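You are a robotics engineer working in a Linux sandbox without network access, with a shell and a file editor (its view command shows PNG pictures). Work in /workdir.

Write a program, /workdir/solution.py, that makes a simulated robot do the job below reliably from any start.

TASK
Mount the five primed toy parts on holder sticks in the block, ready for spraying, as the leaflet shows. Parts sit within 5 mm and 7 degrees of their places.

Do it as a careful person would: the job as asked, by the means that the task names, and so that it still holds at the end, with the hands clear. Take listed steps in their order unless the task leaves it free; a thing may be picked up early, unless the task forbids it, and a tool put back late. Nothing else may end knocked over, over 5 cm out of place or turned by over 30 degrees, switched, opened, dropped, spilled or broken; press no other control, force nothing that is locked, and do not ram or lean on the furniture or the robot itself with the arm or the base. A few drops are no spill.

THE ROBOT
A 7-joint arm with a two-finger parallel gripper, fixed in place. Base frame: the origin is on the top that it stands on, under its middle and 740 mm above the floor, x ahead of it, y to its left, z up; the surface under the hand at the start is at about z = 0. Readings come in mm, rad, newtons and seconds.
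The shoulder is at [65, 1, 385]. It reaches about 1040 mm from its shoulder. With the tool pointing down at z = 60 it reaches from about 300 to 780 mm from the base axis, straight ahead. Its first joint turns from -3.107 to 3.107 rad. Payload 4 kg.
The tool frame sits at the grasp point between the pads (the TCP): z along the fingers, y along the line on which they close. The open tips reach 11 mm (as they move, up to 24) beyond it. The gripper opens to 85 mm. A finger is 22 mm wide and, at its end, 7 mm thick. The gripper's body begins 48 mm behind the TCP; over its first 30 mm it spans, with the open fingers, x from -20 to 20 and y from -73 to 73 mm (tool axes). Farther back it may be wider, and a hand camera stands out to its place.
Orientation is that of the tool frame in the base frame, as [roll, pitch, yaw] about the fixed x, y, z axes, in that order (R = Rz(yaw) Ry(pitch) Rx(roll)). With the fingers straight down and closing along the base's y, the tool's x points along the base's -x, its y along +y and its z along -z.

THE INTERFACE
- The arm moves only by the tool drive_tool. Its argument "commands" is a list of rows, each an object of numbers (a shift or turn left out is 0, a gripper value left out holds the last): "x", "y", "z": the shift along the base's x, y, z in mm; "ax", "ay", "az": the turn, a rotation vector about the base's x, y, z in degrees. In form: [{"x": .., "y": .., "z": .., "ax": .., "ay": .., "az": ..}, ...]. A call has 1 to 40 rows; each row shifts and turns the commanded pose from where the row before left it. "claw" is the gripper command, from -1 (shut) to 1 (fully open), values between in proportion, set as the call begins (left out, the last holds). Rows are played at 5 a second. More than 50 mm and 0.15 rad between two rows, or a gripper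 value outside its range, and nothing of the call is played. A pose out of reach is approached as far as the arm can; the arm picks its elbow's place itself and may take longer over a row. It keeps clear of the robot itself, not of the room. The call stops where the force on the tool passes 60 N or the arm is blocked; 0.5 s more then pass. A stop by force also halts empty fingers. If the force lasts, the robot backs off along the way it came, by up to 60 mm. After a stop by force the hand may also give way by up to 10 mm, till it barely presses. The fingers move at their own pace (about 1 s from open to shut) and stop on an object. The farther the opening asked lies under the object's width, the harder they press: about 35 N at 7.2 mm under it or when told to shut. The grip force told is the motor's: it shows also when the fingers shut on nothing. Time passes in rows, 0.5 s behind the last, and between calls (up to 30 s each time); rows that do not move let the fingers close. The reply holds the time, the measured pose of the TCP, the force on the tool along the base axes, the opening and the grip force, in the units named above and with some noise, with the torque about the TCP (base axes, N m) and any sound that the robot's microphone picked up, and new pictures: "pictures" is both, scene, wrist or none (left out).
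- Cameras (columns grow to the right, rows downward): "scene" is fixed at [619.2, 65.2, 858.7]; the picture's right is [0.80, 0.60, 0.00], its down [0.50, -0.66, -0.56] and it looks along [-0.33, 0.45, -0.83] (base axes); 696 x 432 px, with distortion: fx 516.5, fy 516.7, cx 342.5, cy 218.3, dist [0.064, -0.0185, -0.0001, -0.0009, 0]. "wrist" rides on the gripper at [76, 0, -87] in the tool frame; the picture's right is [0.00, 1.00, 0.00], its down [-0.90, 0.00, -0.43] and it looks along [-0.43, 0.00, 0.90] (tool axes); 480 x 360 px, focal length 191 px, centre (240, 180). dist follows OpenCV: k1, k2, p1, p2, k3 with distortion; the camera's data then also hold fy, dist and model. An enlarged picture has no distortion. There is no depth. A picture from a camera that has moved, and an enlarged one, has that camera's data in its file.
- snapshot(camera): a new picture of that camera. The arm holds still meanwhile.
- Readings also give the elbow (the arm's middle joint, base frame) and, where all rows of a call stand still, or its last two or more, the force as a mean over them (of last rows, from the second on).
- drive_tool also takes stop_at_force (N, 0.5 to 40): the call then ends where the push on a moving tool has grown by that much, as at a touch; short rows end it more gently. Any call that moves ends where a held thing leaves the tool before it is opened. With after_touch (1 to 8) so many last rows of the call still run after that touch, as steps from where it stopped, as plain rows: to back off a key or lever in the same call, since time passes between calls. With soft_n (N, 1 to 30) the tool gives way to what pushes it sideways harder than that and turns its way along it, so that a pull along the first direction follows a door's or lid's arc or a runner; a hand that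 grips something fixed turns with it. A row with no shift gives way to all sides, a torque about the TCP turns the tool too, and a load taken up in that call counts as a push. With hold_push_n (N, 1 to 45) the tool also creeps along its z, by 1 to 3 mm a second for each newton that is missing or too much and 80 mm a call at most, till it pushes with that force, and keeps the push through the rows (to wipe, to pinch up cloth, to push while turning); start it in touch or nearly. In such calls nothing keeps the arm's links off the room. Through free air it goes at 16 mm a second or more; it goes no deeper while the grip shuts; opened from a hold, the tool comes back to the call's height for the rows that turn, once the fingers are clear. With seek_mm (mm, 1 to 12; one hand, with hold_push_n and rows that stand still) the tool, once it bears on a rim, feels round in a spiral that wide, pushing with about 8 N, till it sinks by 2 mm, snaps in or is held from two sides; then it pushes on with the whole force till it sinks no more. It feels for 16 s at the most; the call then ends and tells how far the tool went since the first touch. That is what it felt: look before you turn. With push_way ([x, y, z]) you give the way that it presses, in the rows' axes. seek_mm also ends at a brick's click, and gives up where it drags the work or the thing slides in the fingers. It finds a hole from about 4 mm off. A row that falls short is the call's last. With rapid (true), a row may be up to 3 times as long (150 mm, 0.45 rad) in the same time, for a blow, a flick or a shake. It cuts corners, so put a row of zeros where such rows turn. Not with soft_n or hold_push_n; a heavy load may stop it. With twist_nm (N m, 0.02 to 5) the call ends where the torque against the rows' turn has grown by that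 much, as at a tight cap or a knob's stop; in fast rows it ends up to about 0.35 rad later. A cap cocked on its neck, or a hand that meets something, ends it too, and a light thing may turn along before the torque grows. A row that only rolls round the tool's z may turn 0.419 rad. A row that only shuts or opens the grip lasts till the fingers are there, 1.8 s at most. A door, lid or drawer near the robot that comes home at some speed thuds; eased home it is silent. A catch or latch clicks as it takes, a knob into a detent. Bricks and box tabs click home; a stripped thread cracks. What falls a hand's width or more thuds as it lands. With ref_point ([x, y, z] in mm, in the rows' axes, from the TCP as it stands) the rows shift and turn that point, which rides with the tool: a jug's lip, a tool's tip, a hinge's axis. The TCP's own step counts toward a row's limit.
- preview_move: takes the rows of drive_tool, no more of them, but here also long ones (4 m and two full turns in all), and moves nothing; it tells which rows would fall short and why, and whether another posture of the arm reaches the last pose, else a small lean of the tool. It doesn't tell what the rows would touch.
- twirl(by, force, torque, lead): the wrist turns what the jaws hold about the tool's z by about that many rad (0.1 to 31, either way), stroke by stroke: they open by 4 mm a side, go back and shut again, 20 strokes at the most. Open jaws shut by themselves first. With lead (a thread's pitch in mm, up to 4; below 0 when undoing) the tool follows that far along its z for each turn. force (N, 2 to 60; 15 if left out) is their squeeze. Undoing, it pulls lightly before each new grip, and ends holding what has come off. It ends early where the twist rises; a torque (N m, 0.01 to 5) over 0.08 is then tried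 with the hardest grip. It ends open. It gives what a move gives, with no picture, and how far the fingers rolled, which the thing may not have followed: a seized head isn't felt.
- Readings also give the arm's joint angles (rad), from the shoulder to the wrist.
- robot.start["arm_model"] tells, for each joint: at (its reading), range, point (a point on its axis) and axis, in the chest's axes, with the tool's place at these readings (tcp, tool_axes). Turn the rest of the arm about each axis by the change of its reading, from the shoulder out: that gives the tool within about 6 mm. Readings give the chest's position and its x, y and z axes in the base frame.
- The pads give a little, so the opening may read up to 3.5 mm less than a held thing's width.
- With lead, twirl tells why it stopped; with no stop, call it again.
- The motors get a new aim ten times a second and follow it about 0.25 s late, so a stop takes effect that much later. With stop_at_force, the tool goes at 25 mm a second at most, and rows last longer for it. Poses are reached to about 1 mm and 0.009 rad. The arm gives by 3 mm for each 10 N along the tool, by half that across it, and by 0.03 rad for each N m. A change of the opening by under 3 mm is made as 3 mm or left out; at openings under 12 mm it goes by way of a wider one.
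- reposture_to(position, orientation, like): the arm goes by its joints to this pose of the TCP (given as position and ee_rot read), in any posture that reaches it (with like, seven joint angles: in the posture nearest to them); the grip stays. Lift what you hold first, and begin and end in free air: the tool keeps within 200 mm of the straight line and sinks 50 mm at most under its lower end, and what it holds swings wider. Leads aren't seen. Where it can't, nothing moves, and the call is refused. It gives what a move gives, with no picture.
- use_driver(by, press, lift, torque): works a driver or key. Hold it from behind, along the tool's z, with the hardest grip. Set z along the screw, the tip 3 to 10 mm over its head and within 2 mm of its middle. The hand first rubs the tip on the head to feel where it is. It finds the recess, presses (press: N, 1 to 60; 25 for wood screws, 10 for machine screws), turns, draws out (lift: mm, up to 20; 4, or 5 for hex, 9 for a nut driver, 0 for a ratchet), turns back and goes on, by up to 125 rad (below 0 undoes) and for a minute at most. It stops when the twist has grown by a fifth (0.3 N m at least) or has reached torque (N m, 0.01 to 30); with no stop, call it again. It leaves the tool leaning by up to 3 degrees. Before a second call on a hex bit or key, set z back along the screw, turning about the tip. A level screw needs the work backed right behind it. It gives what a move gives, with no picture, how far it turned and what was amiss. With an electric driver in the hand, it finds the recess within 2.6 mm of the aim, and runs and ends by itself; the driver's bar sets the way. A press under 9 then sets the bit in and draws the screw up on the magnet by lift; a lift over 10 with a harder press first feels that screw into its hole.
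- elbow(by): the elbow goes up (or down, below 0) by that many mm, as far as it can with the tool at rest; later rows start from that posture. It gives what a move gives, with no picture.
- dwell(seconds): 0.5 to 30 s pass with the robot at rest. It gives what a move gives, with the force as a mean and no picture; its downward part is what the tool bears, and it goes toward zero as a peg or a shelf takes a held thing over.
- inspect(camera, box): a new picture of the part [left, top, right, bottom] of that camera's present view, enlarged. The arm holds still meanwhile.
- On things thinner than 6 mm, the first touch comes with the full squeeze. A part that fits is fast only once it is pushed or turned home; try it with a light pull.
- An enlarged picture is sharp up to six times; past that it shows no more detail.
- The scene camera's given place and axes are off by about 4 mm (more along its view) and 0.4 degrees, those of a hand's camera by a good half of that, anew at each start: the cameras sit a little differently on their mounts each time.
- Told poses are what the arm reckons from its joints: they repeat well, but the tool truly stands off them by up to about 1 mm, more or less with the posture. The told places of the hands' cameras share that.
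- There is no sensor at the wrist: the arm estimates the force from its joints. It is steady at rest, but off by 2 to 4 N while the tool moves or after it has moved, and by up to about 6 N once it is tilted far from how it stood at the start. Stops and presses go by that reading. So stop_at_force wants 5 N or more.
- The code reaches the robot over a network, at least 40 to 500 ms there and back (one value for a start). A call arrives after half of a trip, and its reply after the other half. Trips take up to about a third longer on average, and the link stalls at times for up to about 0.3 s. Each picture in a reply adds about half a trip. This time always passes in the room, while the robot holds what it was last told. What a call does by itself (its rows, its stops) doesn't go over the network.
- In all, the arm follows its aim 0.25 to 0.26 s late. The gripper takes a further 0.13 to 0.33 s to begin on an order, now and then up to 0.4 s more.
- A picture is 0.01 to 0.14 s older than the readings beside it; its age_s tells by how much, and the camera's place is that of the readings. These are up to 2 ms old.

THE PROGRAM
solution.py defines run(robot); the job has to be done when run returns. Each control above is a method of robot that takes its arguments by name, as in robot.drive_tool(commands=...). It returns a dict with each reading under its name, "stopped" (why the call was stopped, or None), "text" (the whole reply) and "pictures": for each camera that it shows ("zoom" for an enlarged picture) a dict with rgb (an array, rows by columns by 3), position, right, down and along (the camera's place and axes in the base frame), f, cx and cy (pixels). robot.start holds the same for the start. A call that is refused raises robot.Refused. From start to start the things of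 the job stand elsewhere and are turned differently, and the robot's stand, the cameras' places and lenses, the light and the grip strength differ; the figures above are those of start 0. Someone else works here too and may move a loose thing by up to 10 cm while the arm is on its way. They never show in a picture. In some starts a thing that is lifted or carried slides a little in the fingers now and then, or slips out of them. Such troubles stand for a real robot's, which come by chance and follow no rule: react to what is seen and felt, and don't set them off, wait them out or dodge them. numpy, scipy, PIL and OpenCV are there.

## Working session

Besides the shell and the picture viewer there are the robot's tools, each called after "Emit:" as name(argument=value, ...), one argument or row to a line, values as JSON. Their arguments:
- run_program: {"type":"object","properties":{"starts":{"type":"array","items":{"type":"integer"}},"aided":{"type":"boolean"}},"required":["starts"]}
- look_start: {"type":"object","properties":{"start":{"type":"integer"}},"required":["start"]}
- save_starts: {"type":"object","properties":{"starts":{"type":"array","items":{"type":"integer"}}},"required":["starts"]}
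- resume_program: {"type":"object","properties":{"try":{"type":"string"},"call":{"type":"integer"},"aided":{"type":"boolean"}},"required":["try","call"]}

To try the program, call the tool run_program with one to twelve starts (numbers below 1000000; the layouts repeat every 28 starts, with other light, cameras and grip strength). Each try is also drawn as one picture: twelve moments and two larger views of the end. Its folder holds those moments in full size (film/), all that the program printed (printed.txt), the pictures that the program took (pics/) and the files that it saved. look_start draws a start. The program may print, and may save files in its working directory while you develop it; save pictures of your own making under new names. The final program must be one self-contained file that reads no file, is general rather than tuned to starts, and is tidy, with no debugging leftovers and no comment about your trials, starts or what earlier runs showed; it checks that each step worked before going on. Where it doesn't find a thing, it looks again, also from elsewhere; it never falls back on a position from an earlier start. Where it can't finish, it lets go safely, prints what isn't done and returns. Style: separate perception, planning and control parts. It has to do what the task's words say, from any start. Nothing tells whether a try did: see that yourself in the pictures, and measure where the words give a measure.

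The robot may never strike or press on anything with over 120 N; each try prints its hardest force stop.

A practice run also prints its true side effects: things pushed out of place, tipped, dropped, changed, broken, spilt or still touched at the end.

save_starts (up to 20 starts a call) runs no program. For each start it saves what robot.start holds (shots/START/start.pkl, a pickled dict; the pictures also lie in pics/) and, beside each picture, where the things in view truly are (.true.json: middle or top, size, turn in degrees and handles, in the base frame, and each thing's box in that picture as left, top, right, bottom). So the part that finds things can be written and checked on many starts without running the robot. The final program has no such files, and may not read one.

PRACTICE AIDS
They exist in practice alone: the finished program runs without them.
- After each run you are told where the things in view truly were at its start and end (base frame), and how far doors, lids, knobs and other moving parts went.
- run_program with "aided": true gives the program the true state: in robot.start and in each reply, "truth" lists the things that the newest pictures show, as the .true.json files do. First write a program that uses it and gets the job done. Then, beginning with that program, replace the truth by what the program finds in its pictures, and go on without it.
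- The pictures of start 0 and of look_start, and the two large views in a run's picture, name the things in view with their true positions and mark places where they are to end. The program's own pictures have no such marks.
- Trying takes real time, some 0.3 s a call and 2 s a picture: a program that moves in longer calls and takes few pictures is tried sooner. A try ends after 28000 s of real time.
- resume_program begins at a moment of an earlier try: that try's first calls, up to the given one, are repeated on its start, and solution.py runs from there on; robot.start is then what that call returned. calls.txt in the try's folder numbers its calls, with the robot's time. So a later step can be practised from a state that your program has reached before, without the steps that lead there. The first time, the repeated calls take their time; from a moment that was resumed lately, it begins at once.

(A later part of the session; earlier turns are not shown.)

```bash
cd /workdir && cat > meas.py <<'E'
"""usage: meas.py 'bx by yaw | x y z, ...(heads) | x y z, ... (bodies)' -> distance of each part from over its hole"""
import sys, numpy as np
def m(name, block, heads, bodies):
    bx,by,yaw=block; a=np.radians(yaw); R=np.array([[np.cos(a),-np.sin(a)],[np.sin(a),np.cos(a)]])
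    out=[]
    for parts,holes,z in ((heads,[(-70,22),(0,22),(70,22)],152),(bodies,[(-35,-22),(35,-22)],116.5)):
        P=np.array(parts,float); H=np.array(holes)@R.T+[bx,by]
        for h in H:
            out.append(np.linalg.norm(P-[*h,z],axis=1).min())
    print(name, np.round(out,1), 'max %.1f'%max(out))
if __name__=='__main__':
    m(200,(398,327,3),[(466,351,152),(396,351,152),(326,346,152)],[(364,303,117),(434,306,117)])
    m(201,(324,471,79),[(302,476,152),(316,543,152),(289,407,152)],[(340,433,117),(352,501,117)])
    m(202,(468,31,136),[(403,64,152),(503,-35,152),(453,15,152)],[(509,23,117),(458,72,117)])
    m(203,(397,248,-10),[(401,270,152),(331,283,152),(469,259,152)],[(428,220,117),(358,231,116)])
    m(204,(567,49,-91),[(589,49,152),(587,-21,152),(590,120,152)],[(546,84,117),(545,15,117)])
    m(205,(416,584,-97),[(445,651,152),(437,581,152),(429,512,152)],[(392,553,117),(399,621,117)])
E
python3 meas.py; cp wrapper_last.py solution.py; cat solution.py
```

```text
200 [1.2 2.2 1.8 0.6 1. ] max 2.2
201 [0.5 0.9 0.9 1.3 0.6] max 1.3
202 [1.6 0.3 0.7 0.9 1. ] max 1.6
203 [1.5 0.4 1.7 1.7 0.7] max 1.7
204 [1.4 0.4 0.9 0.7 1. ] max 1.4
205 [1.4 0.9 0.3 0.9 2.4] max 2.4
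import sys; sys.path.insert(0,'/workdir')
import dev
from dev import run
dev.TROUBLES=12
```

Emit:
run_program(
  starts=[204,202],
)

```text
start 204: the program ran to its end; ended at 943 s after 578 calls; force stops 0; side effects: none; picture: runs/040_start204/film.png
truly, at the start (base frame, mm): stick block middle [567.0, 49.0, 32.0], turned -91.0 degrees; long holder stick middle [489.0, -207.0, 25.0], turned 133.0 degrees; long holder stick middle [423.0, -138.0, 25.0], turned 133.0 degrees; long holder stick middle [357.0, -68.0, 25.0], turned 133.0 degrees; short holder stick middle [470.0, -159.0, 25.0], turned 133.0 degrees; short holder stick middle [404.0, -90.0, 25.0], turned 133.0 degrees; primed toy head middle [802.0, 109.0, 34.0], turned -171.0 degrees; primed toy head middle [894.0, 236.0, 17.0], turned 132.0 degrees; primed toy head middle [736.0, 209.0, 34.0], turned -131.0 degrees; primed toy body middle [691.0, -60.0, 37.0], turned 0.0 degrees; primed toy body middle [711.0, 101.0, 37.0], turned 41.0 degrees; work board middle [573.0, 10.0, 12.0], turned 43.0 degrees; spraying stand leaflet middle [424.0, 246.0, 133.0], turned 43.0 degrees
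truly, at the end (base frame, mm): stick block middle [566.0, 49.0, 32.0], turned -91.0 degrees; long holder stick middle [589.0, 119.0, 87.0], turned -105.0 degrees; long holder stick middle [588.0, 49.0, 87.0], turned -106.0 degrees; long holder stick middle [587.0, -22.0, 87.0], turned -115.0 degrees; short holder stick middle [543.0, 14.0, 68.0], turned -136.0 degrees; primed toy head middle [588.0, 49.0, 152.0], turned -101.0 degrees; primed toy head middle [586.0, -22.0, 152.0], turned -175.0 degrees; primed toy head middle [589.0, 119.0, 152.0], turned -89.0 degrees; primed toy body middle [544.0, 85.0, 117.0], turned 10.0 degrees; primed toy body middle [543.0, 15.0, 117.0], turned -39.0 degrees; spraying stand leaflet middle [424.0, 246.0, 133.0], turned 43.0 degrees; work board middle [573.0, 10.0, 12.0], turned 43.0 degrees
A head sits askew.; A head sits askew.; A head sits askew.; A head sits askew.; All five parts are mounted. [816s]

start 202: the program ran to its end; ended at 670 s after 412 calls; force stops 0; side effects: none; picture: runs/040_start202/film.png
truly, at the start (base frame, mm): stick block middle [468.0, 31.0, 32.0], turned 136.0 degrees; long holder stick middle [710.0, -20.0, 25.0], turned -134.0 degrees; long holder stick middle [644.0, -90.0, 25.0], turned -134.0 degrees; long holder stick middle [577.0, -159.0, 25.0], turned -134.0 degrees; short holder stick middle [663.0, -42.0, 25.0], turned -134.0 degrees; short holder stick middle [597.0, -111.0, 25.0], turned -134.0 degrees; primed toy head middle [433.0, 336.0, 25.0], turned 57.0 degrees; primed toy head middle [292.0, 228.0, 34.0], turned 99.0 degrees; primed toy head middle [536.0, 125.0, 34.0], turned -164.0 degrees; primed toy body middle [610.0, 74.0, 37.0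], turned -118.0 degrees; primed toy body middle [369.0, 199.0, 37.0], turned 87.0 degrees; work board middle [489.0, 53.0, 12.0], turned 136.0 degrees
truly, at the end (base frame, mm): stick block middle [468.0, 31.0, 32.0], turned 136.0 degrees; long holder stick middle [402.0, 63.0, 87.0], turned 94.0 degrees; long holder stick middle [453.0, 15.0, 87.0], turned 94.0 degrees; long holder stick middle [503.0, -34.0, 87.0], turned -66.0 degrees; short holder stick middle [458.0, 71.0, 68.0], turned 105.0 degrees; short holder stick middle [509.0, 23.0, 68.0], turned 118.0 degrees; primed toy head middle [402.0, 64.0, 152.0], turned 23.0 degrees; primed toy head middle [453.0, 15.0, 152.0], turned 49.0 degrees; primed toy head middle [503.0, -35.0, 152.0], turned 145.0 degrees; primed toy body middle [509.0, 22.0, 117.0], turned -147.0 degrees; primed toy body middle [458.0, 71.0, 117.0], turned 128.0 degrees; work board middle [489.0, 53.0, 12.0], turned 136.0 degrees; spraying stand leaflet middle [329.0, -211.0, 133.0], turned 127.0 degrees
All five parts are mounted. [566s]
```

```bash
cd /workdir && cp sol.py solution.py; grep -nE "follow (head|body)|book|PRINT|fetch|mount |joint (wrist|block).*wrist|set_down" runs/040_start204/log.txt | cut -c1-260 | tail -80
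```

```text
125:  354   book short stick 1 True [-1.6 -0.8  0.4] 0.2
126:  355 fetch body@[691.7 -60.1  30.2]t0.0m0.67s5.7 open 53.875 due True held [-3. -0. 27.] [ 0.17  0.   -0.98]
129:  362     follow body@[691.8 -59.6  29.5]t0.6m0.79s1.5 moved [ 0.1  0.4 -0.7] 0.6deg per view [[0.73, 1.0], [0.89, 0.54]] o056_follow
133:  372 mount 0 
142:  398     follow body@[544.4  85.8 109.6]t0.6m0.74s1.7 moved [-0.4  0.6  0.5] 0.6deg per view [[0.77, 1.0], [0.71, 0.72]] o064_follow
143:  398   book body 0 True [-0.4  0.6  0.5] 0.6
144:  398 fetch body@[711.2 101.5  29.9]t0.0m0.71s5.0 open 53.875 due True held [ 0.  0. 25.] [ 0.  0. -1.]
147:  403     follow body@[711.2 101.6  29.8]t0.8m0.76s1.6 moved [ 0.   0.1 -0.1] 0.8deg per view [[0.69, 1.0], [0.89, 0.59]] o065_follow
151:  413 mount 1 
160:  444     follow body@[543.1  15.5 110.2]t0.6m0.76s2.0 moved [-0.9 -0.2  1.3] 0.6deg per view [[0.74, 1.0], [0.78, 1.0]] o073_follow
161:  444   book body 1 True [-0.9 -0.2  1.3] 0.6
162:  445 fetch head@[736.9 209.9  28.4]t0.0m0.66s5.0 open 58.0 due True held [ 3.  0. 27.] [-0.17  0.   -0.98]
165:  449     follow head@[736.9 210.4  28. ]t0.2m0.75s2.0 moved [-0.   0.5 -0.4] 0.2deg per view [[0.77, 1.0], [0.73, 1.0]] o074_follow
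169:  459 mount 0 
178:  487     follow head@[587.3 118.2 146.7]t0.6m0.60s2.0 moved [-3.1 -1.6  1. ] 0.6deg per view [[0.7, 1.0], [0.51, 1.0]] o082_follow
179:  487 PRINT A head sits askew.
180:  487   book head 0 False [-3.1 -1.6  1. ] 0.6
185:  494     follow body@[544.6  85.5 109.7]t0.8m0.69s2.0 moved [-0.9 -0.   1. ] 0.8deg per view [[0.72, 1.0], [0.66, 1.0]] o084_follow
186:  494   book body 0 True [-0.9 -0.   1. ] 0.8
187:  494     follow body@[543.   15.6 109.8]t0.6m0.73s2.0 moved [-1.   0.1  1.1] 0.6deg per view [[0.67, 1.0], [0.79, 1.0]] o085_follow
188:  494   book body 1 True [-1.   0.1  1.1] 0.6
189:  494     follow head@[587.3 118.1 147.1]t0.8m0.65s2.0 moved [-2.9 -1.5  1.4] 0.8deg per view [[0.77, 1.0], [0.52, 1.0]] o086_follow
190:  494 PRINT A head sits askew.
191:  494   book head 0 False [-2.9 -1.5  1.4] 0.8
193:  494   book long stick 1 True [ 0.2 -0.7  1.1] 0.5
195:  494   book long stick 2 True [-0.1 -0.8  1. ] 1.0
196:  494     follow head@[802.7 109.5  28.5]t0.2m0.64s4.0 moved [-0.   0.1 -0.2] 0.2deg per view [[0.0, 0.0], [0.0, 0.0], [0.68, 1.0], [0.57, 1.0], [0.68, 1.0], [0.62, 1.0]] o089_follow
197:  494     follow head@[891.6 233.2  20.2]t109.2m0.53s2.8 moved [0.1 0.1 0.1] 0.6deg per view [[0.0, 0.0], [0.0, 0.0], [0.0, 0.0], [0.6, 0.78], [0.43, 1.0], [0.58, 1.0]] o090_follow
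198:  494     follow head@[587.2 117.8 147.4]t0.9m0.58s3.9 moved [-0.1 -0.4  0.7] 0.5deg per view [[0.0, 0.0], [0.0, 0.0], [0.69, 1.0], [0.48, 0.92], [0.67, 1.0], [0.48, 1.0]] o091_follow
200:  496 fetch head@[587.3 118.1 147.1]t0.8m0.65s2.0 open 58.0 due True held [-3. -0. 24.] [ 0.16 -0.   -0.99]
203:  500     follow head@[587.3 118.6 147. ]t1.4m0.63s1.6 moved [ 0.   0.5 -0.1] 0.7deg per view [[0.64, 1.0], [0.61, 0.6]] o093_follow
206:  512 mount 0 
215:  538     follow head@[588.  117.3 146.8]t1.2m0.72s1.9 moved [-1.8 -1.9  1.1] 1.2deg per view [[0.78, 1.0], [0.65, 0.9]] o100_follow
216:  538   book head 0 True [-1.8 -1.9  1.1] 1.2
217:  538 fetch head@[802.7 109.5  28.5]t0.2m0.64s4.0 open 58.0 due True held [-5.  0. 27.] [ 0.34 -0.   -0.94]
220:  543     follow head@[802.6 109.7  28.6]t0.4m0.63s1.9 moved [-0.1  0.2  0.1] 0.4deg per view [[0.65, 1.0], [0.61, 0.87]] o101_follow
224:  554 mount 1 
233:  587     follow head@[587.3  47.6 147. ]t0.8m0.78s2.0 moved [-1.  -1.2  1.3] 0.8deg per view [[0.75, 1.0], [0.82, 1.0]] o109_follow
234:  587   book head 1 True [-1.  -1.2  1.3] 0.8
235:  588 fetch head@[891.6 233.2  20.2]t109.2m0.53s2.8 open 58.0 due True held [-6.  0. -6.] [ 0.36 -0.    0.93]
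238:  594     follow head@[890.7 231.9  21.3]t110.3m0.47s1.6 moved [-0.8 -1.3  1.1] 1.2deg per view [[0.35, 1.0], [0.66, 0.61]] o110_follow
242:  606 set_down 
250:  629     follow body@[544.5  85.4 109.9]t0.7m0.69s2.0 moved [-0.8 -0.1  1.1] 0.7deg per view [[0.78, 1.0], [0.61, 1.0]] o115_follow
251:  629   book body 0 True [-0.8 -0.1  1.1] 0.7
252:  629     follow body@[543.   15.5 109.9]t0.6m0.74s2.0 moved [-0.9 -0.   1.1] 0.6deg per view [[0.68, 1.0], [0.8, 1.0]] o116_follow
253:  629   book body 1 True [-0.9 -0.   1.1] 0.6
254:  629     follow head@[587.8 116.7 147.2]t0.6m0.65s2.0 moved [-2.2 -2.9  1.4] 0.6deg per view [[0.77, 1.0], [0.52, 1.0]] o117_follow
255:  629 PRINT A head sits askew.
256:  629   book head 0 False [-2.2 -2.9  1.4] 0.6
257:  629     follow head@[584.3  47.7 147.2]t1.3m0.71s2.0 moved [-4.2 -2.   1.5] 1.3deg per view [[0.74, 1.0], [0.68, 1.0]] o118_follow
258:  629 PRINT A head sits askew.
259:  629   book head 1 False [-4.2 -2.   1.5] 1.3
261:  629   book long stick 2 True [-0.  -0.5  1.1] 0.4
262:  630     follow head@[697.2  -3.7  33. ]t111.8m0.64s4.9 moved [-2.5 -1.7 -0.2] 0.3deg per view [[0.0, 0.0], [0.66, 0.86], [0.62, 1.0], [0.64, 1.0], [0.61, 1.0], [0.67, 1.0]] o120_follow
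264:  633 fetch head@[587.8 116.7 147.2]t0.6m0.65s2.0 open 58.0 due True held [-3. -0. 24.] [ 0.18  0.01 -0.98]
267:  639     follow head@[588. 117. 147.]t1.1m0.67s2.0 moved [ 0.2  0.3 -0.2] 0.5deg per view [[0.75, 1.0], [0.6, 1.0]] o122_follow
270:  652 mount 0 
279:  677     follow head@[588.8 118.9 147.2]t0.4m0.66s2.0 moved [-1.3 -1.   1.3] 0.4deg per view [[0.72, 1.0], [0.6, 1.0]] o129_follow
280:  677   book head 0 True [-1.3 -1.   1.3] 0.4
281:  679 fetch head@[584.3  47.7 147.2]t1.3m0.71s2.0 open 58.0 due True held [-8. -0. 22.] [ 0.51  0.02 -0.86]
284:  685     follow head@[584.8  47.9 146.8]t1.7m0.77s2.0 moved [ 0.4  0.3 -0.4] 0.5deg per view [[0.76, 1.0], [0.77, 1.0]] o130_follow
287:  699 mount 1 
296:  736     follow head@[587.4  49.6 146.7]t0.4m0.79s2.0 moved [-1.4 -0.1  1. ] 0.4deg per view [[0.78, 1.0], [0.8, 1.0]] o137_follow
297:  736   book head 1 True [-1.4 -0.1  1. ] 0.4
298:  737 fetch head@[697.2  -3.7  33. ]t111.8m0.64s4.9 open 58.0 due True held [15.  0. 14.] [-0.95  0.   -0.31]
301:  746     follow head@[697.1  -3.9  33.2]t112.5m0.67s1.4 moved [-0.1 -0.2  0.2] 1.0deg per view [[0.63, 1.0], [0.76, 0.44]] o138_follow
305:  762 mount 2 
314:  806     follow head@[586.2 -20.4 146.5]t0.1m0.80s1.9 moved [-0.7  0.3  0.5] 0.1deg per view [[0.75, 1.0], [0.81, 1.0]] o146_follow
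315:  806   book head 2 True [-0.7  0.3  0.5] 0.1
320:  815     follow body@[544.5  85.6 109.8]t0.7m0.69s2.0 moved [-0.8 -0.   0.8] 0.7deg per view [[0.72, 1.0], [0.66, 1.0]] o148_follow
321:  815   book body 0 True [-0.8 -0.   0.8] 0.7
322:  815     follow body@[543.   15.7 109.8]t0.5m0.74s2.0 moved [-0.9  0.   0.9] 0.5deg per view [[0.68, 1.0], [0.81, 1.0]] o149_follow
323:  815   book body 1 True [-0.9  0.   0.9] 0.5
324:  815     follow head@[589.2 119.3 147.1]t0.3m0.63s2.0 moved [-0.8 -0.4  1.2] 0.3deg per view [[0.77, 1.0], [0.5, 1.0]] o150_follow
325:  815   book head 0 True [-0.8 -0.4  1.2] 0.3
326:  815     follow head@[588.1  49.9 147.1]t0.2m0.74s2.0 moved [-0.5  0.1  1.1] 0.2deg per view [[0.76, 1.0], [0.72, 1.0]] o151_follow
327:  815   book head 1 True [-0.5  0.1  1.1] 0.2
328:  815     follow head@[586.  -20.9 147.1]t0.3m0.75s2.0 moved [-1.2 -0.7  1.2] 0.3deg per view [[0.73, 1.0], [0.78, 1.0]] o152_follow
329:  815   book head 2 True [-1.2 -0.7  1.2] 0.3
332:  816 PRINT All five parts are mounted.
```

Emit:
run_program(
  starts=[206,207,208,209,210,211],
)

```text
start 206: the program ran to its end; ended at 834 s after 469 calls; force stops 0; side effects: none; picture: runs/041_start206/film.png
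truly, at the start (base frame, mm): stick block middle [402.0, 350.0, 32.0], turned 83.0 degrees; long holder stick middle [529.0, 158.0, 25.0], turned 179.0 degrees; long holder stick middle [433.0, 160.0, 25.0], turned 179.0 degrees; long holder stick middle [337.0, 162.0, 25.0], turned 179.0 degrees; short holder stick middle [481.0, 178.0, 25.0], turned 179.0 degrees; short holder stick middle [385.0, 180.0, 25.0], turned 179.0 degrees; primed toy head middle [547.0, 615.0, 34.0], turned -155.0 degrees; primed toy head middle [478.0, 708.0, 34.0], turned 44.0 degrees; primed toy head middle [299.0, 515.0, 34.0], turned 12.0 degrees; primed toy body middle [523.0, 402.0, 37.0], turned 46.0 degrees; primed toy body middle [416.0, 500.0, 37.0], turned -58.0 degrees; spraying stand leaflet middle [121.0, 359.0, 133.0], turned 88.0 degrees; work board middle [434.0, 370.0, 12.0], turned 89.0 degrees
truly, at the end (base frame, mm): stick block middle [403.0, 349.0, 32.0], turned 83.0 degrees; long holder stick middle [381.0, 352.0, 87.0], turned -155.0 degrees; long holder stick middle [389.0, 421.0, 87.0], turned -134.0 degrees; long holder stick middle [373.0, 283.0, 87.0], turned -175.0 degrees; short holder stick middle [421.0, 312.0, 68.0], turned -25.0 degrees; short holder stick middle [429.0, 381.0, 68.0], turned -16.0 degrees; primed toy head middle [381.0, 352.0, 152.0], turned 54.0 degrees; primed toy head middle [373.0, 283.0, 152.0], turned -146.0 degrees; primed toy head middle [389.0, 421.0, 152.0], turned 2.0 degrees; primed toy body middle [430.0, 381.0, 117.0], turned 96.0 degrees; primed toy body middle [420.0, 312.0, 117.0], turned -78.0 degrees; work board middle [434.0, 370.0, 12.0], turned 89.0 degrees; spraying stand leaflet middle [121.0, 359.0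, 133.0], turned 88.0 degrees
Trouble: the short stick doesn't go onto its seat
All five parts are mounted.

start 207: the program ran to its end; ended at 690 s after 417 calls; force stops 0; side effects: none; picture: runs/041_start207/film.png
truly, at the start (base frame, mm): stick block middle [408.0, 385.0, 32.0], turned 89.0 degrees; long holder stick middle [534.0, 173.0, 25.0], turned 179.0 degrees; long holder stick middle [438.0, 174.0, 25.0], turned 179.0 degrees; long holder stick middle [342.0, 176.0, 25.0], turned 179.0 degrees; short holder stick middle [486.0, 192.0, 25.0], turned 179.0 degrees; short holder stick middle [390.0, 194.0, 25.0], turned 179.0 degrees; primed toy head middle [449.0, 579.0, 34.0], turned -2.0 degrees; primed toy head middle [443.0, 679.0, 34.0], turned 127.0 degrees; primed toy head middle [521.0, 602.0, 34.0], turned 167.0 degrees; primed toy body middle [526.0, 459.0, 37.0], turned -56.0 degrees; primed toy body middle [332.0, 610.0, 37.0], turned 9.0 degrees; spraying stand leaflet middle [141.0, 476.0, 133.0], turned 95.0 degrees; work board middle [438.0, 384.0, 12.0], turned 89.0 degrees
truly, at the end (base frame, mm): stick block middle [408.0, 385.0, 32.0], turned 89.0 degrees; long holder stick middle [387.0, 455.0, 87.0], turned -35.0 degrees; long holder stick middle [386.0, 386.0, 87.0], turned -45.0 degrees; long holder stick middle [385.0, 315.0, 87.0], turned -35.0 degrees; short holder stick middle [431.0, 420.0, 68.0], turned -46.0 degrees; short holder stick middle [430.0, 349.0, 68.0], turned -19.0 degrees; primed toy head middle [387.0, 455.0, 152.0], turned -22.0 degrees; primed toy head middle [385.0, 386.0, 152.0], turned -173.0 degrees; primed toy head middle [385.0, 315.0, 152.0], turned 177.0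 degrees; primed toy body middle [431.0, 420.0, 117.0], turned -26.0 degrees; primed toy body middle [430.0, 349.0, 117.0], turned 10.0 degrees; work board middle [438.0, 384.0, 12.0], turned 89.0 degrees; spraying stand leaflet middle [141.0, 476.0, 133.0], turned 95.0 degrees
All five parts are mounted.

start 208: the program ran to its end; ended at 766 s after 463 calls; force stops 0; side effects: none; picture: runs/041_start208/film.png
truly, at the start (base frame, mm): stick block middle [394.0, -41.0, 32.0], turned 149.0 degrees; long holder stick middle [712.0, -159.0, 25.0], turned -133.0 degrees; long holder stick middle [647.0, -230.0, 25.0], turned -133.0 degrees; long holder stick middle [582.0, -300.0, 25.0], turned -133.0 degrees; short holder stick middle [666.0, -182.0, 25.0], turned -133.0 degrees; short holder stick middle [601.0, -252.0, 25.0], turned -133.0 degrees; primed toy head middle [493.0, 94.0, 34.0], turned 83.0 degrees; primed toy head middle [219.0, 207.0, 16.0], turned 87.0 degrees; primed toy head middle [568.0, 18.0, 34.0], turned -176.0 degrees; primed toy body middle [272.0, 70.0, 37.0], turned -3.0 degrees; primed toy body middle [372.0, 203.0, 37.0], turned -14.0 degrees; spraying stand leaflet middle [272.0, -314.0, 133.0], turned 140.0 degrees; work board middle [490.0, -90.0, 12.0], turned 137.0 degrees
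truly, at the end (base frame, mm): stick block middle [394.0, -41.0, 32.0], turned 149.0 degrees; long holder stick middle [323.0, -24.0, 87.0], turned 86.0 degrees; long holder stick middle [383.0, -60.0, 87.0], turned 95.0 degrees; long holder stick middle [443.0, -95.0, 87.0], turned 75.0 degrees; short holder stick middle [376.0, -4.0, 68.0], turned 95.0 degrees; short holder stick middle [436.0, -40.0, 68.0], turned 125.0 degrees; primed toy head middle [444.0, -94.0, 152.0], turned 174.0 degrees; primed toy head middle [323.0, -23.0, 152.0], turned 143.0 degrees; primed toy head middle [383.0, -60.0, 152.0], turned -86.0 degrees; primed toy body middle [376.0, -3.0, 117.0], turned -3.0 degrees; primed toy body middle [436.0, -39.0, 116.0], turned -74.0 degrees; work board middle [490.0, -90.0, 12.0], turned 137.0 degrees
All five parts are mounted.

start 209: the program ran to its end; ended at 648 s after 415 calls; force stops 0; side effects: none; picture: runs/041_start209/film.png
truly, at the start (base frame, mm): stick block middle [311.0, 438.0, 32.0], turned 89.0 degrees; long holder stick middle [436.0, 226.0, 25.0], turned 179.0 degrees; long holder stick middle [340.0, 228.0, 25.0], turned 179.0 degrees; long holder stick middle [244.0, 230.0, 25.0], turned 179.0 degrees; short holder stick middle [388.0, 246.0, 25.0], turned 179.0 degrees; short holder stick middle [293.0, 248.0, 25.0], turned 179.0 degrees; primed toy head middle [397.0, 409.0, 34.0], turned 169.0 degrees; primed toy head middle [454.0, 771.0, 34.0], turned 42.0 degrees; primed toy head middle [369.0, 648.0, 34.0], turned 88.0 degrees; primed toy body middle [371.0, 775.0, 37.0], turned 45.0 degrees; primed toy body middle [446.0, 530.0, 37.0], turned 120.0 degrees; work board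 middle [341.0, 438.0, 12.0], turned 89.0 degrees; spraying stand leaflet middle [34.0, 500.0, 133.0], turned 78.0 degrees
truly, at the end (base frame, mm): stick block middle [311.0, 438.0, 32.0], turned 89.0 degrees; long holder stick middle [290.0, 509.0, 87.0], turned -114.0 degrees; long holder stick middle [289.0, 439.0, 87.0], turned -35.0 degrees; long holder stick middle [288.0, 369.0, 87.0], turned 2.0 degrees; short holder stick middle [334.0, 473.0, 68.0], turned -24.0 degrees; short holder stick middle [332.0, 403.0, 68.0], turned -45.0 degrees; primed toy head middle [289.0, 438.0, 152.0], turned 109.0 degrees; primed toy head middle [288.0, 368.0, 152.0], turned 62.0 degrees; primed toy head middle [290.0, 509.0, 152.0], turned 58.0 degrees; primed toy body middle [332.0, 403.0, 117.0], turned 135.0 degrees; primed toy body middle [334.0, 473.0, 117.0], turned 90.0 degrees; work board middle [341.0, 438.0, 12.0], turned 89.0 degrees; spraying stand leaflet middle [34.0, 500.0, 133.0], turned 78.0 degrees
All five parts are mounted.

start 210: the program ran to its end; ended at 558 s after 424 calls; force stops 0; side effects: none; picture: runs/041_start210/film.png
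truly, at the start (base frame, mm): stick block middle [366.0, 466.0, 32.0], turned 89.0 degrees; long holder stick middle [491.0, 253.0, 25.0], turned 179.0 degrees; long holder stick middle [395.0, 255.0, 25.0], turned 179.0 degrees; long holder stick middle [299.0, 257.0, 25.0], turned 179.0 degrees; short holder stick middle [444.0, 273.0, 25.0], turned 179.0 degrees; short holder stick middle [348.0, 275.0, 25.0], turned 179.0 degrees; primed toy head middle [484.0, 501.0, 34.0], turned -1.0 degrees; primed toy head middle [331.0, 745.0, 34.0], turned -168.0 degrees; primed toy head middle [414.0, 621.0, 34.0], turned -137.0 degrees; primed toy body middle [509.0, 638.0, 37.0], turned 95.0 degrees; primed toy body middle [272.0, 584.0, 37.0], turned -10.0 degrees; spraying stand leaflet middle [102.0, 457.0, 133.0], turned 82.0 degrees; work board middle [396.0, 465.0, 12.0], turned 89.0 degrees
truly, at the end (base frame, mm): stick block middle [367.0, 465.0, 32.0], turned 89.0 degrees; long holder stick middle [346.0, 536.0, 87.0], turned -125.0 degrees; long holder stick middle [345.0, 466.0, 87.0], turned -125.0 degrees; long holder stick middle [343.0, 396.0, 87.0], turned -138.0 degrees; short holder stick middle [390.0, 499.0, 68.0], turned -16.0 degrees; short holder stick middle [388.0, 430.0, 68.0], turned -14.0 degrees; primed toy head middle [346.0, 536.0, 152.0], turned 39.0 degrees; primed toy head middle [342.0, 397.0, 152.0], turned -18.0 degrees; primed toy head middle [344.0, 466.0, 152.0], turned -157.0 degrees; primed toy body middle [388.0, 430.0, 117.0], turned 133.0 degrees; primed toy body middle [389.0, 499.0, 117.0], turned -30.0 degrees; work board middle [396.0, 465.0, 12.0], turned 89.0 degrees; spraying stand leaflet middle [102.0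, 457.0, 133.0], turned 82.0 degrees
All five parts are mounted.

start 211: the program ran to its end; ended at 847 s after 495 calls; force stops 0; side effects: none; picture: runs/041_start211/film.png
truly, at the start (base frame, mm): stick block middle [273.0, 337.0, 32.0], turned 33.0 degrees; long holder stick middle [388.0, 162.0, 25.0], turned -179.0 degrees; long holder stick middle [292.0, 160.0, 25.0], turned -179.0 degrees; long holder stick middle [196.0, 159.0, 25.0], turned -179.0 degrees; short holder stick middle [340.0, 180.0, 25.0], turned -179.0 degrees; short holder stick middle [244.0, 179.0, 25.0], turned -179.0 degrees; primed toy head middle [423.0, 415.0, 34.0], turned -89.0 degrees; primed toy head middle [313.0, 677.0, 34.0], turned 8.0 degrees; primed toy head middle [401.0, 694.0, 34.0], turned 84.0 degrees; primed toy body middle [207.0, 514.0, 37.0], turned -112.0 degrees; primed toy body middle [195.0, 596.0, 37.0], turned -41.0 degrees; spraying stand leaflet middle [-28.0, 429.0, 133.0], turned 104.0 degrees; work board middle [285.0, 370.0, 12.0], turned 91.0 degrees
truly, at the end (base frame, mm): stick block middle [273.0, 337.0, 32.0], turned 33.0 degrees; long holder stick middle [319.0, 394.0, 87.0], turned -146.0 degrees; long holder stick middle [260.0, 356.0, 87.0], turned 136.0 degrees; long holder stick middle [202.0, 317.0, 87.0], turned 152.0 degrees; short holder stick middle [314.0, 338.0, 68.0], turned -65.0 degrees; short holder stick middle [255.0, 300.0, 68.0], turned -41.0 degrees; primed toy head middle [203.0, 317.0, 152.0], turned 153.0 degrees; primed toy head middle [318.0, 395.0, 152.0], turned -77.0 degrees; primed toy head middle [260.0, 357.0, 152.0], turned 24.0 degrees; primed toy body middle [313.0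, 338.0, 117.0], turned -51.0 degrees; primed toy body middle [255.0, 300.0, 117.0], turned -144.0 degrees; work board middle [285.0, 370.0, 12.0], turned 91.0 degrees; spraying stand leaflet middle [-28.0, 429.0, 133.0], turned 104.0 degrees
Trouble: the head has left the fingers
Trouble: a head isn't where it was
All five parts are mounted.
```

```bash
cd /workdir && md5sum solution.py sol.py runs/041_start211/solution.py && python3 - <<'E'
from meas import m
m(206,(403,349,83),[(381,352,152),(373,283,152),(389,421,152)],[(430,381,117),(420,312,117)])
m(207,(408,385,89),[(387,455,152),(385,386,152),(385,315,152)],[(431,420,117),(430,349,117)])
m(208,(394,-41,149),[(444,-94,152),(323,-23,152),(383,-60,152)],[(376,-3,117),(436,-39,116)])
m(209,(311,438,89),[(289,438,152),(288,368,152),(290,509,152)],[(332,403,117),(334,473,117)])
m(210,(367,465,89),[(346,536,152),(342,397,152),(344,466,152)],[(388,430,117),(389,499,117)])
m(211,(273,337,33),[(203,317,152),(318,395,152),(260,357,152)],[(313,338,117),(255,300,117)])
E
ls runs/041_start211/film; python3 - <<'E'
from PIL import Image
import glob
runs=[f'/workdir/runs/039_start{n}' for n in range(200,206)]+[f'/workdir/runs/041_start{n}' for n in range(206,212)]
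W=Image.new('RGB',(4*400,3*300))
for i,r in enumerate(runs):
    fs=sorted(glob.glob(r+'/film/*'))
    print(r, fs[-1].split('/')[-1], Image.open(fs[-1]).size)
E
```

```text
72628d121cd05adf1fb408ab11385e09  solution.py
72628d121cd05adf1fb408ab11385e09  sol.py
72628d121cd05adf1fb408ab11385e09  runs/041_start211/solution.py
206 [0.9 0.4 0.7 0.9 1. ] max 1.0
207 [0.5 1.2 0.4 1.  0.7] max 1.2
208 [2.3 0.4 0.9 1.4 1.4] max 2.3
209 [0.5 0.4 0.7 0.7 0.7] max 0.7
210 [2.4 1.2 0.7 0.7 1. ] max 2.4
211 [0.8 1.9 2.2 1.  1.5] max 2.2
00_0s.png
01_36s.png
02_61s.png
03_112s.png
04_143s.png
05_206s.png
06_255s.png
07_358s.png
08_450s.png
09_624s.png
10_733s.png
11_847s.png
/workdir/runs/039_start200 11_607s.png (640, 400)
/workdir/runs/039_start201 11_528s.png (640, 400)
/workdir/runs/039_start202 11_708s.png (640, 400)
/workdir/runs/039_start203 11_562s.png (640, 400)
/workdir/runs/039_start204 11_980s.png (640, 400)
/workdir/runs/039_start205 11_1302s.png (640, 400)
/workdir/runs/041_start206 11_834s.png (640, 400)
/workdir/runs/041_start207 11_690s.png (640, 400)
/workdir/runs/041_start208 11_766s.png (640, 400)
/workdir/runs/041_start209 11_648s.png (640, 400)
/workdir/runs/041_start210 11_558s.png (640, 400)
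/workdir/runs/041_start211 11_847s.png (640, 400)
```

View /workdir/runs/041_start211/film.png

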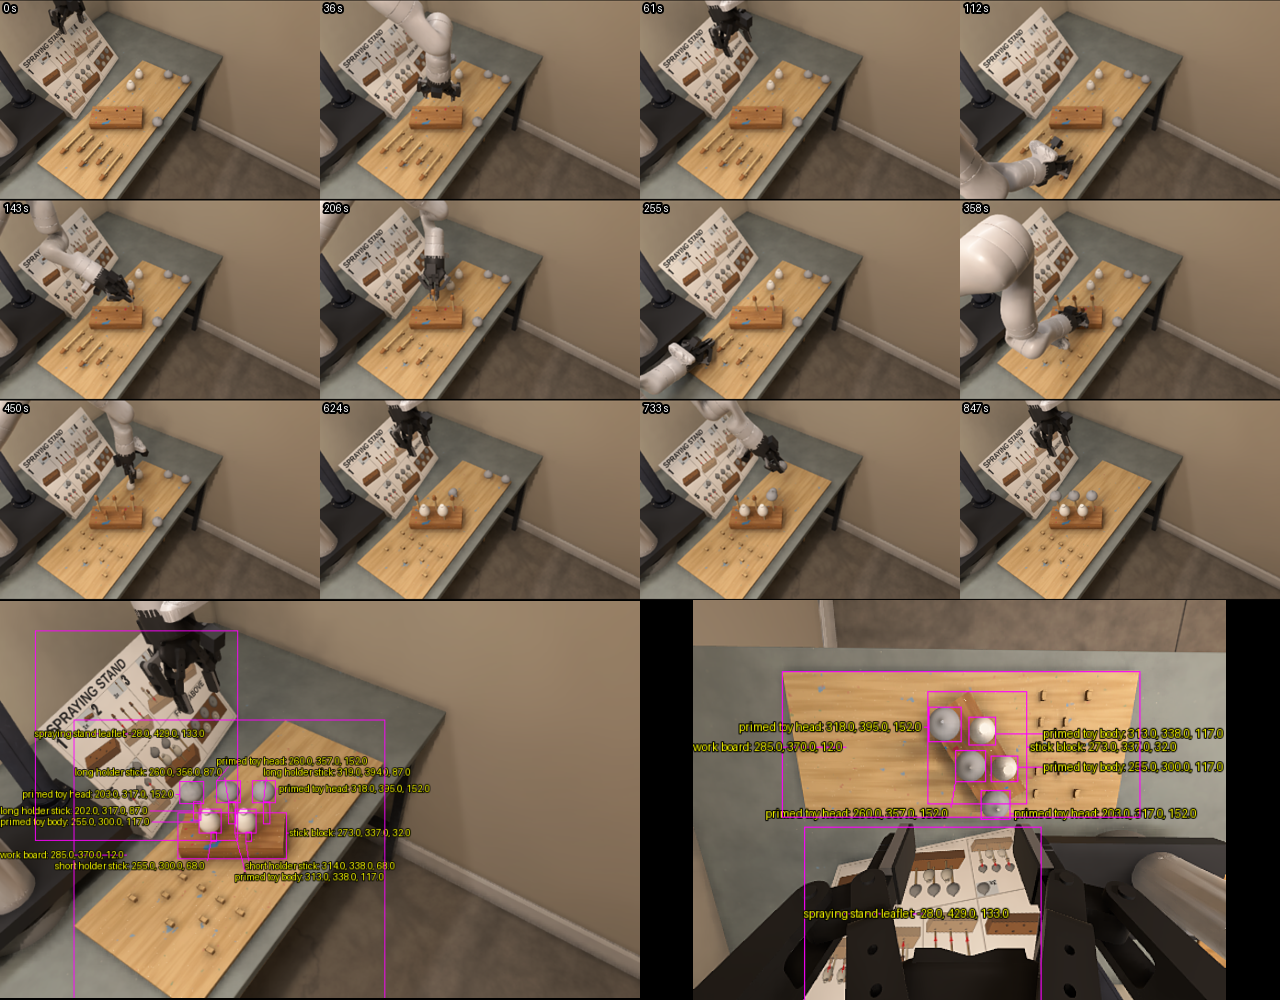

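Emit:
run_program(
  starts=[212,213,214,215,216,217],
)

```text
start 212: the program ran to its end; ended at 719 s after 524 calls; force stops 0; side effects: none; picture: runs/042_start212/film.png
truly, at the start (base frame, mm): stick block middle [353.0, 433.0, 32.0], turned 90.0 degrees; long holder stick middle [481.0, 222.0, 25.0], turned 180.0 degrees; long holder stick middle [385.0, 223.0, 25.0], turned 180.0 degrees; long holder stick middle [289.0, 224.0, 25.0], turned 180.0 degrees; short holder stick middle [433.0, 242.0, 25.0], turned 180.0 degrees; short holder stick middle [337.0, 242.0, 25.0], turned 180.0 degrees; primed toy head middle [480.0, 463.0, 34.0], turned -31.0 degrees; primed toy head middle [377.0, 608.0, 34.0], turned 58.0 degrees; primed toy head middle [272.0, 697.0, 34.0], turned 131.0 degrees; primed toy body middle [254.0, 424.0, 37.0], turned -38.0 degrees; primed toy body middle [357.0, 728.0, 37.0], turned 71.0 degrees; spraying stand leaflet middle [91.0, 479.0, 133.0], turned 95.0 degrees; work board middle [383.0, 433.0, 12.0], turned 90.0 degrees
truly, at the end (base frame, mm): stick block middle [353.0, 433.0, 32.0], turned 89.0 degrees; long holder stick middle [332.0, 503.0, 87.0], turned -55.0 degrees; long holder stick middle [331.0, 433.0, 87.0], turned -75.0 degrees; long holder stick middle [330.0, 362.0, 87.0], turned -64.0 degrees; short holder stick middle [376.0, 467.0, 68.0], turned -36.0 degrees; short holder stick middle [375.0, 397.0, 68.0], turned -5.0 degrees; primed toy head middle [332.0, 503.0, 152.0], turned -10.0 degrees; primed toy head middle [331.0, 433.0, 152.0], turned 47.0 degrees; primed toy head middle [330.0, 361.0, 152.0], turned -45.0 degrees; primed toy body middle [374.0, 397.0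, 117.0], turned -129.0 degrees; primed toy body middle [375.0, 466.0, 116.0], turned -180.0 degrees; work board middle [383.0, 433.0, 12.0], turned 90.0 degrees; spraying stand leaflet middle [91.0, 479.0, 133.0], turned 95.0 degrees
Trouble: the short stick doesn't go onto its seat
Trouble: the short stick doesn't go onto its seat
All five parts are mounted.

start 213: the program ran to its end; ended at 2461 s after 1179 calls; force stops 0; side effects: none; picture: runs/042_start213/film.png
truly, at the start (base frame, mm): stick block middle [365.0, 406.0, 32.0], turned 87.0 degrees; long holder stick middle [485.0, 190.0, 25.0], turned 177.0 degrees; long holder stick middle [389.0, 194.0, 25.0], turned 177.0 degrees; long holder stick middle [293.0, 199.0, 25.0], turned 177.0 degrees; short holder stick middle [438.0, 211.0, 25.0], turned 177.0 degrees; short holder stick middle [342.0, 216.0, 25.0], turned 177.0 degrees; primed toy head middle [511.0, 455.0, 34.0], turned -131.0 degrees; primed toy head middle [334.0, 691.0, 34.0], turned 87.0 degrees; primed toy head middle [488.0, 546.0, 34.0], turned -7.0 degrees; primed toy body middle [272.0, 524.0, 37.0], turned 174.0 degrees; primed toy body middle [298.0, 579.0, 37.0], turned 84.0 degrees; work board middle [395.0, 404.0, 12.0], turned 87.0 degrees; spraying stand leaflet middle [98.0, 451.0, 133.0], turned 93.0 degrees
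truly, at the end (base frame, mm): stick block middle [329.0, 420.0, 32.0], turned 108.0 degrees; long holder stick middle [308.0, 413.0, 87.0], turned -27.0 degrees; long holder stick middle [287.0, 480.0, 87.0], turned -27.0 degrees; long holder stick middle [329.0, 347.0, 87.0], turned -147.0 degrees; short holder stick middle [339.0, 460.0, 68.0], turned -27.0 degrees; short holder stick middle [487.0, 354.0, 19.0], turned 116.0 degrees; primed toy head middle [511.0, 455.0, 34.0], turned -131.0 degrees; primed toy head middle [334.0, 692.0, 34.0], turned 87.0 degrees; primed toy head middle [488.0, 546.0, 34.0], turned -7.0 degrees; primed toy body middle [259.0, 529.0, 37.0], turned 152.0 degrees; primed toy body middle [298.0, 579.0, 37.0], turned 84.0 degrees; work board middle [394.0, 405.0, 12.0], turned 87.0 degrees
Trouble: the short stick has left the fingers
Not all things are in sight.
Trouble: the seat of the short stick isn't where it was
Not all things are in sight.
Not all things are in sight.
Not all things are in sight.
Not all things are in sight.
Trouble: the short stick has left the fingers
Not all things are in sight.
Trouble: the short stick has left the fingers
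Not all things are in sight.
Not all things are in sight.
Not all things are in sight.
Not all things are in sight.
Trouble: the seat of the short stick isn't where it was
Not all things are in sight.
Not all things are in sight.
Not all things are in sight.
Trouble: the seat of the short stick isn't where it was
Not all things are in sight.
Not all things are in sight.
Not all things are in sight.
Not all things are in sight.
Not all things are in sight.
Not all things are in sight.
Trouble: the seat of the short stick isn't where it was
Not all things are in sight.
Not all things are in sight.
Not all things are in sight.
Not all things are in sight.
Not all things are in sight.
Not mounted: 2 x short stick, 2 x body, 3 x head

start 214: the program ran to its end; ended at 663 s after 431 calls; force stops 0; side effects: none; picture: runs/042_start214/film.png
truly, at the start (base frame, mm): stick block middle [503.0, 369.0, 32.0], turned -102.0 degrees; long holder stick middle [540.0, 103.0, 25.0], turned 180.0 degrees; long holder stick middle [444.0, 103.0, 25.0], turned 180.0 degrees; long holder stick middle [348.0, 103.0, 25.0], turned 180.0 degrees; short holder stick middle [492.0, 122.0, 25.0], turned 180.0 degrees; short holder stick middle [396.0, 122.0, 25.0], turned 180.0 degrees; primed toy head middle [310.0, 374.0, 34.0], turned -121.0 degrees; primed toy head middle [446.0, 571.0, 34.0], turned -68.0 degrees; primed toy head middle [519.0, 533.0, 34.0], turned 104.0 degrees; primed toy body middle [349.0, 562.0, 37.0], turned -153.0 degrees; primed toy body middle [393.0, 420.0, 37.0], turned 119.0 degrees; spraying stand leaflet middle [132.0, 374.0, 133.0], turned 89.0 degrees; work board middle [440.0, 313.0, 12.0], turned 90.0 degrees
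truly, at the end (base frame, mm): stick block middle [503.0, 369.0, 32.0], turned -102.0 degrees; long holder stick middle [538.0, 433.0, 87.0], turned -146.0 degrees; long holder stick middle [524.0, 364.0, 87.0], turned -155.0 degrees; long holder stick middle [510.0, 296.0, 87.0], turned -165.0 degrees; short holder stick middle [489.0, 407.0, 68.0], turned -135.0 degrees; short holder stick middle [474.0, 339.0, 68.0], turned -167.0 degrees; primed toy head middle [539.0, 433.0, 152.0], turned -141.0 degrees; primed toy head middle [525.0, 364.0, 152.0], turned -87.0 degrees; primed toy head middle [510.0, 296.0, 152.0], turned 144.0 degrees; primed toy body middle [474.0, 339.0, 117.0], turned 89.0 degrees; primed toy body middle [489.0, 408.0, 117.0], turned 70.0 degrees; work board middle [440.0, 313.0, 12.0], turned 90.0 degrees
All five parts are mounted.

start 215: the simulator could not run this start; take another

start 216: the program ran to its end; ended at 907 s after 493 calls; force stops 0; side effects: none; picture: runs/042_start216/film.png
truly, at the start (base frame, mm): stick block middle [316.0, 430.0, 32.0], turned 35.0 degrees; long holder stick middle [386.0, 256.0, 25.0], turned 179.0 degrees; long holder stick middle [290.0, 257.0, 25.0], turned 179.0 degrees; long holder stick middle [194.0, 258.0, 25.0], turned 179.0 degrees; short holder stick middle [338.0, 275.0, 25.0], turned 179.0 degrees; short holder stick middle [242.0, 277.0, 25.0], turned 179.0 degrees; primed toy head middle [413.0, 796.0, 34.0], turned -12.0 degrees; primed toy head middle [289.0, 766.0, 34.0], turned 20.0 degrees; primed toy head middle [182.0, 627.0, 34.0], turned 127.0 degrees; primed toy body middle [167.0, 496.0, 37.0], turned 94.0 degrees; primed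 toy body middle [147.0, 362.0, 37.0], turned 171.0 degrees; work board middle [289.0, 467.0, 12.0], turned 89.0 degrees
truly, at the end (base frame, mm): stick block middle [316.0, 430.0, 32.0], turned 35.0 degrees; long holder stick middle [361.0, 488.0, 87.0], turned -134.0 degrees; long holder stick middle [304.0, 448.0, 87.0], turned -66.0 degrees; long holder stick middle [247.0, 407.0, 87.0], turned 4.0 degrees; short holder stick middle [358.0, 432.0, 68.0], turned -9.0 degrees; short holder stick middle [301.0, 391.0, 68.0], turned -28.0 degrees; primed toy head middle [304.0, 448.0, 152.0], turned -83.0 degrees; primed toy head middle [247.0, 406.0, 152.0], turned -94.0 degrees; primed toy head middle [362.0, 488.0, 152.0], turned 107.0 degrees; primed toy body middle [300.0, 391.0, 117.0], turned -5.0 degrees; primed toy body middle [358.0, 432.0, 117.0], turned 124.0 degrees; work board middle [289.0, 467.0, 12.0], turned 89.0 degrees; spraying stand leaflet middle [-5.0, 450.0, 133.0], turned 92.0 degrees
Trouble: a body isn't where it was
Trouble: a body isn't where it was
Trouble: the head has left the fingers
All five parts are mounted.

start 217: the program ran to its end; ended at 853 s after 511 calls; force stops 0; side effects: none; picture: runs/042_start217/film.png
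truly, at the start (base frame, mm): stick block middle [249.0, 301.0, 32.0], turned -8.0 degrees; long holder stick middle [393.0, 159.0, 25.0], turned -180.0 degrees; long holder stick middle [297.0, 159.0, 25.0], turned -180.0 degrees; long holder stick middle [201.0, 158.0, 25.0], turned -180.0 degrees; short holder stick middle [345.0, 178.0, 25.0], turned -180.0 degrees; short holder stick middle [249.0, 177.0, 25.0], turned -180.0 degrees; primed toy head middle [380.0, 481.0, 34.0], turned -10.0 degrees; primed toy head middle [337.0, 679.0, 34.0], turned -103.0 degrees; primed toy head middle [238.0, 649.0, 34.0], turned 131.0 degrees; primed toy body middle [159.0, 442.0, 37.0], turned -88.0 degrees; primed toy body middle [416.0, 328.0, 37.0], turned 108.0 degrees; work board middle [292.0, 369.0, 12.0], turned 90.0 degrees
truly, at the end (base frame, mm): stick block middle [249.0, 301.0, 32.0], turned -8.0 degrees; long holder stick middle [321.0, 313.0, 87.0], turned -44.0 degrees; long holder stick middle [252.0, 323.0, 87.0], turned 95.0 degrees; long holder stick middle [182.0, 334.0, 87.0], turned 122.0 degrees; short holder stick middle [280.0, 274.0, 68.0], turned -54.0 degrees; short holder stick middle [211.0, 285.0, 68.0], turned 38.0 degrees; primed toy head middle [321.0, 313.0, 152.0], turned 1.0 degrees; primed toy head middle [182.0, 336.0, 152.0], turned -178.0 degrees; primed toy head middle [251.0, 323.0, 152.0], turned 92.0 degrees; primed toy body middle [211.0, 284.0, 117.0], turned -108.0 degrees; primed toy body middle [280.0, 273.0, 116.0], turned 69.0 degrees; work board middle [292.0, 369.0, 12.0], turned 90.0 degrees
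truly, parts that move: teal mailer right inner wall turns from 90 (shut) to 0 (open) degrees: 0 at the start, 0 to 0 on the way, 0 at the end
Trouble: the short stick has left the fingers
All five parts are mounted.
```

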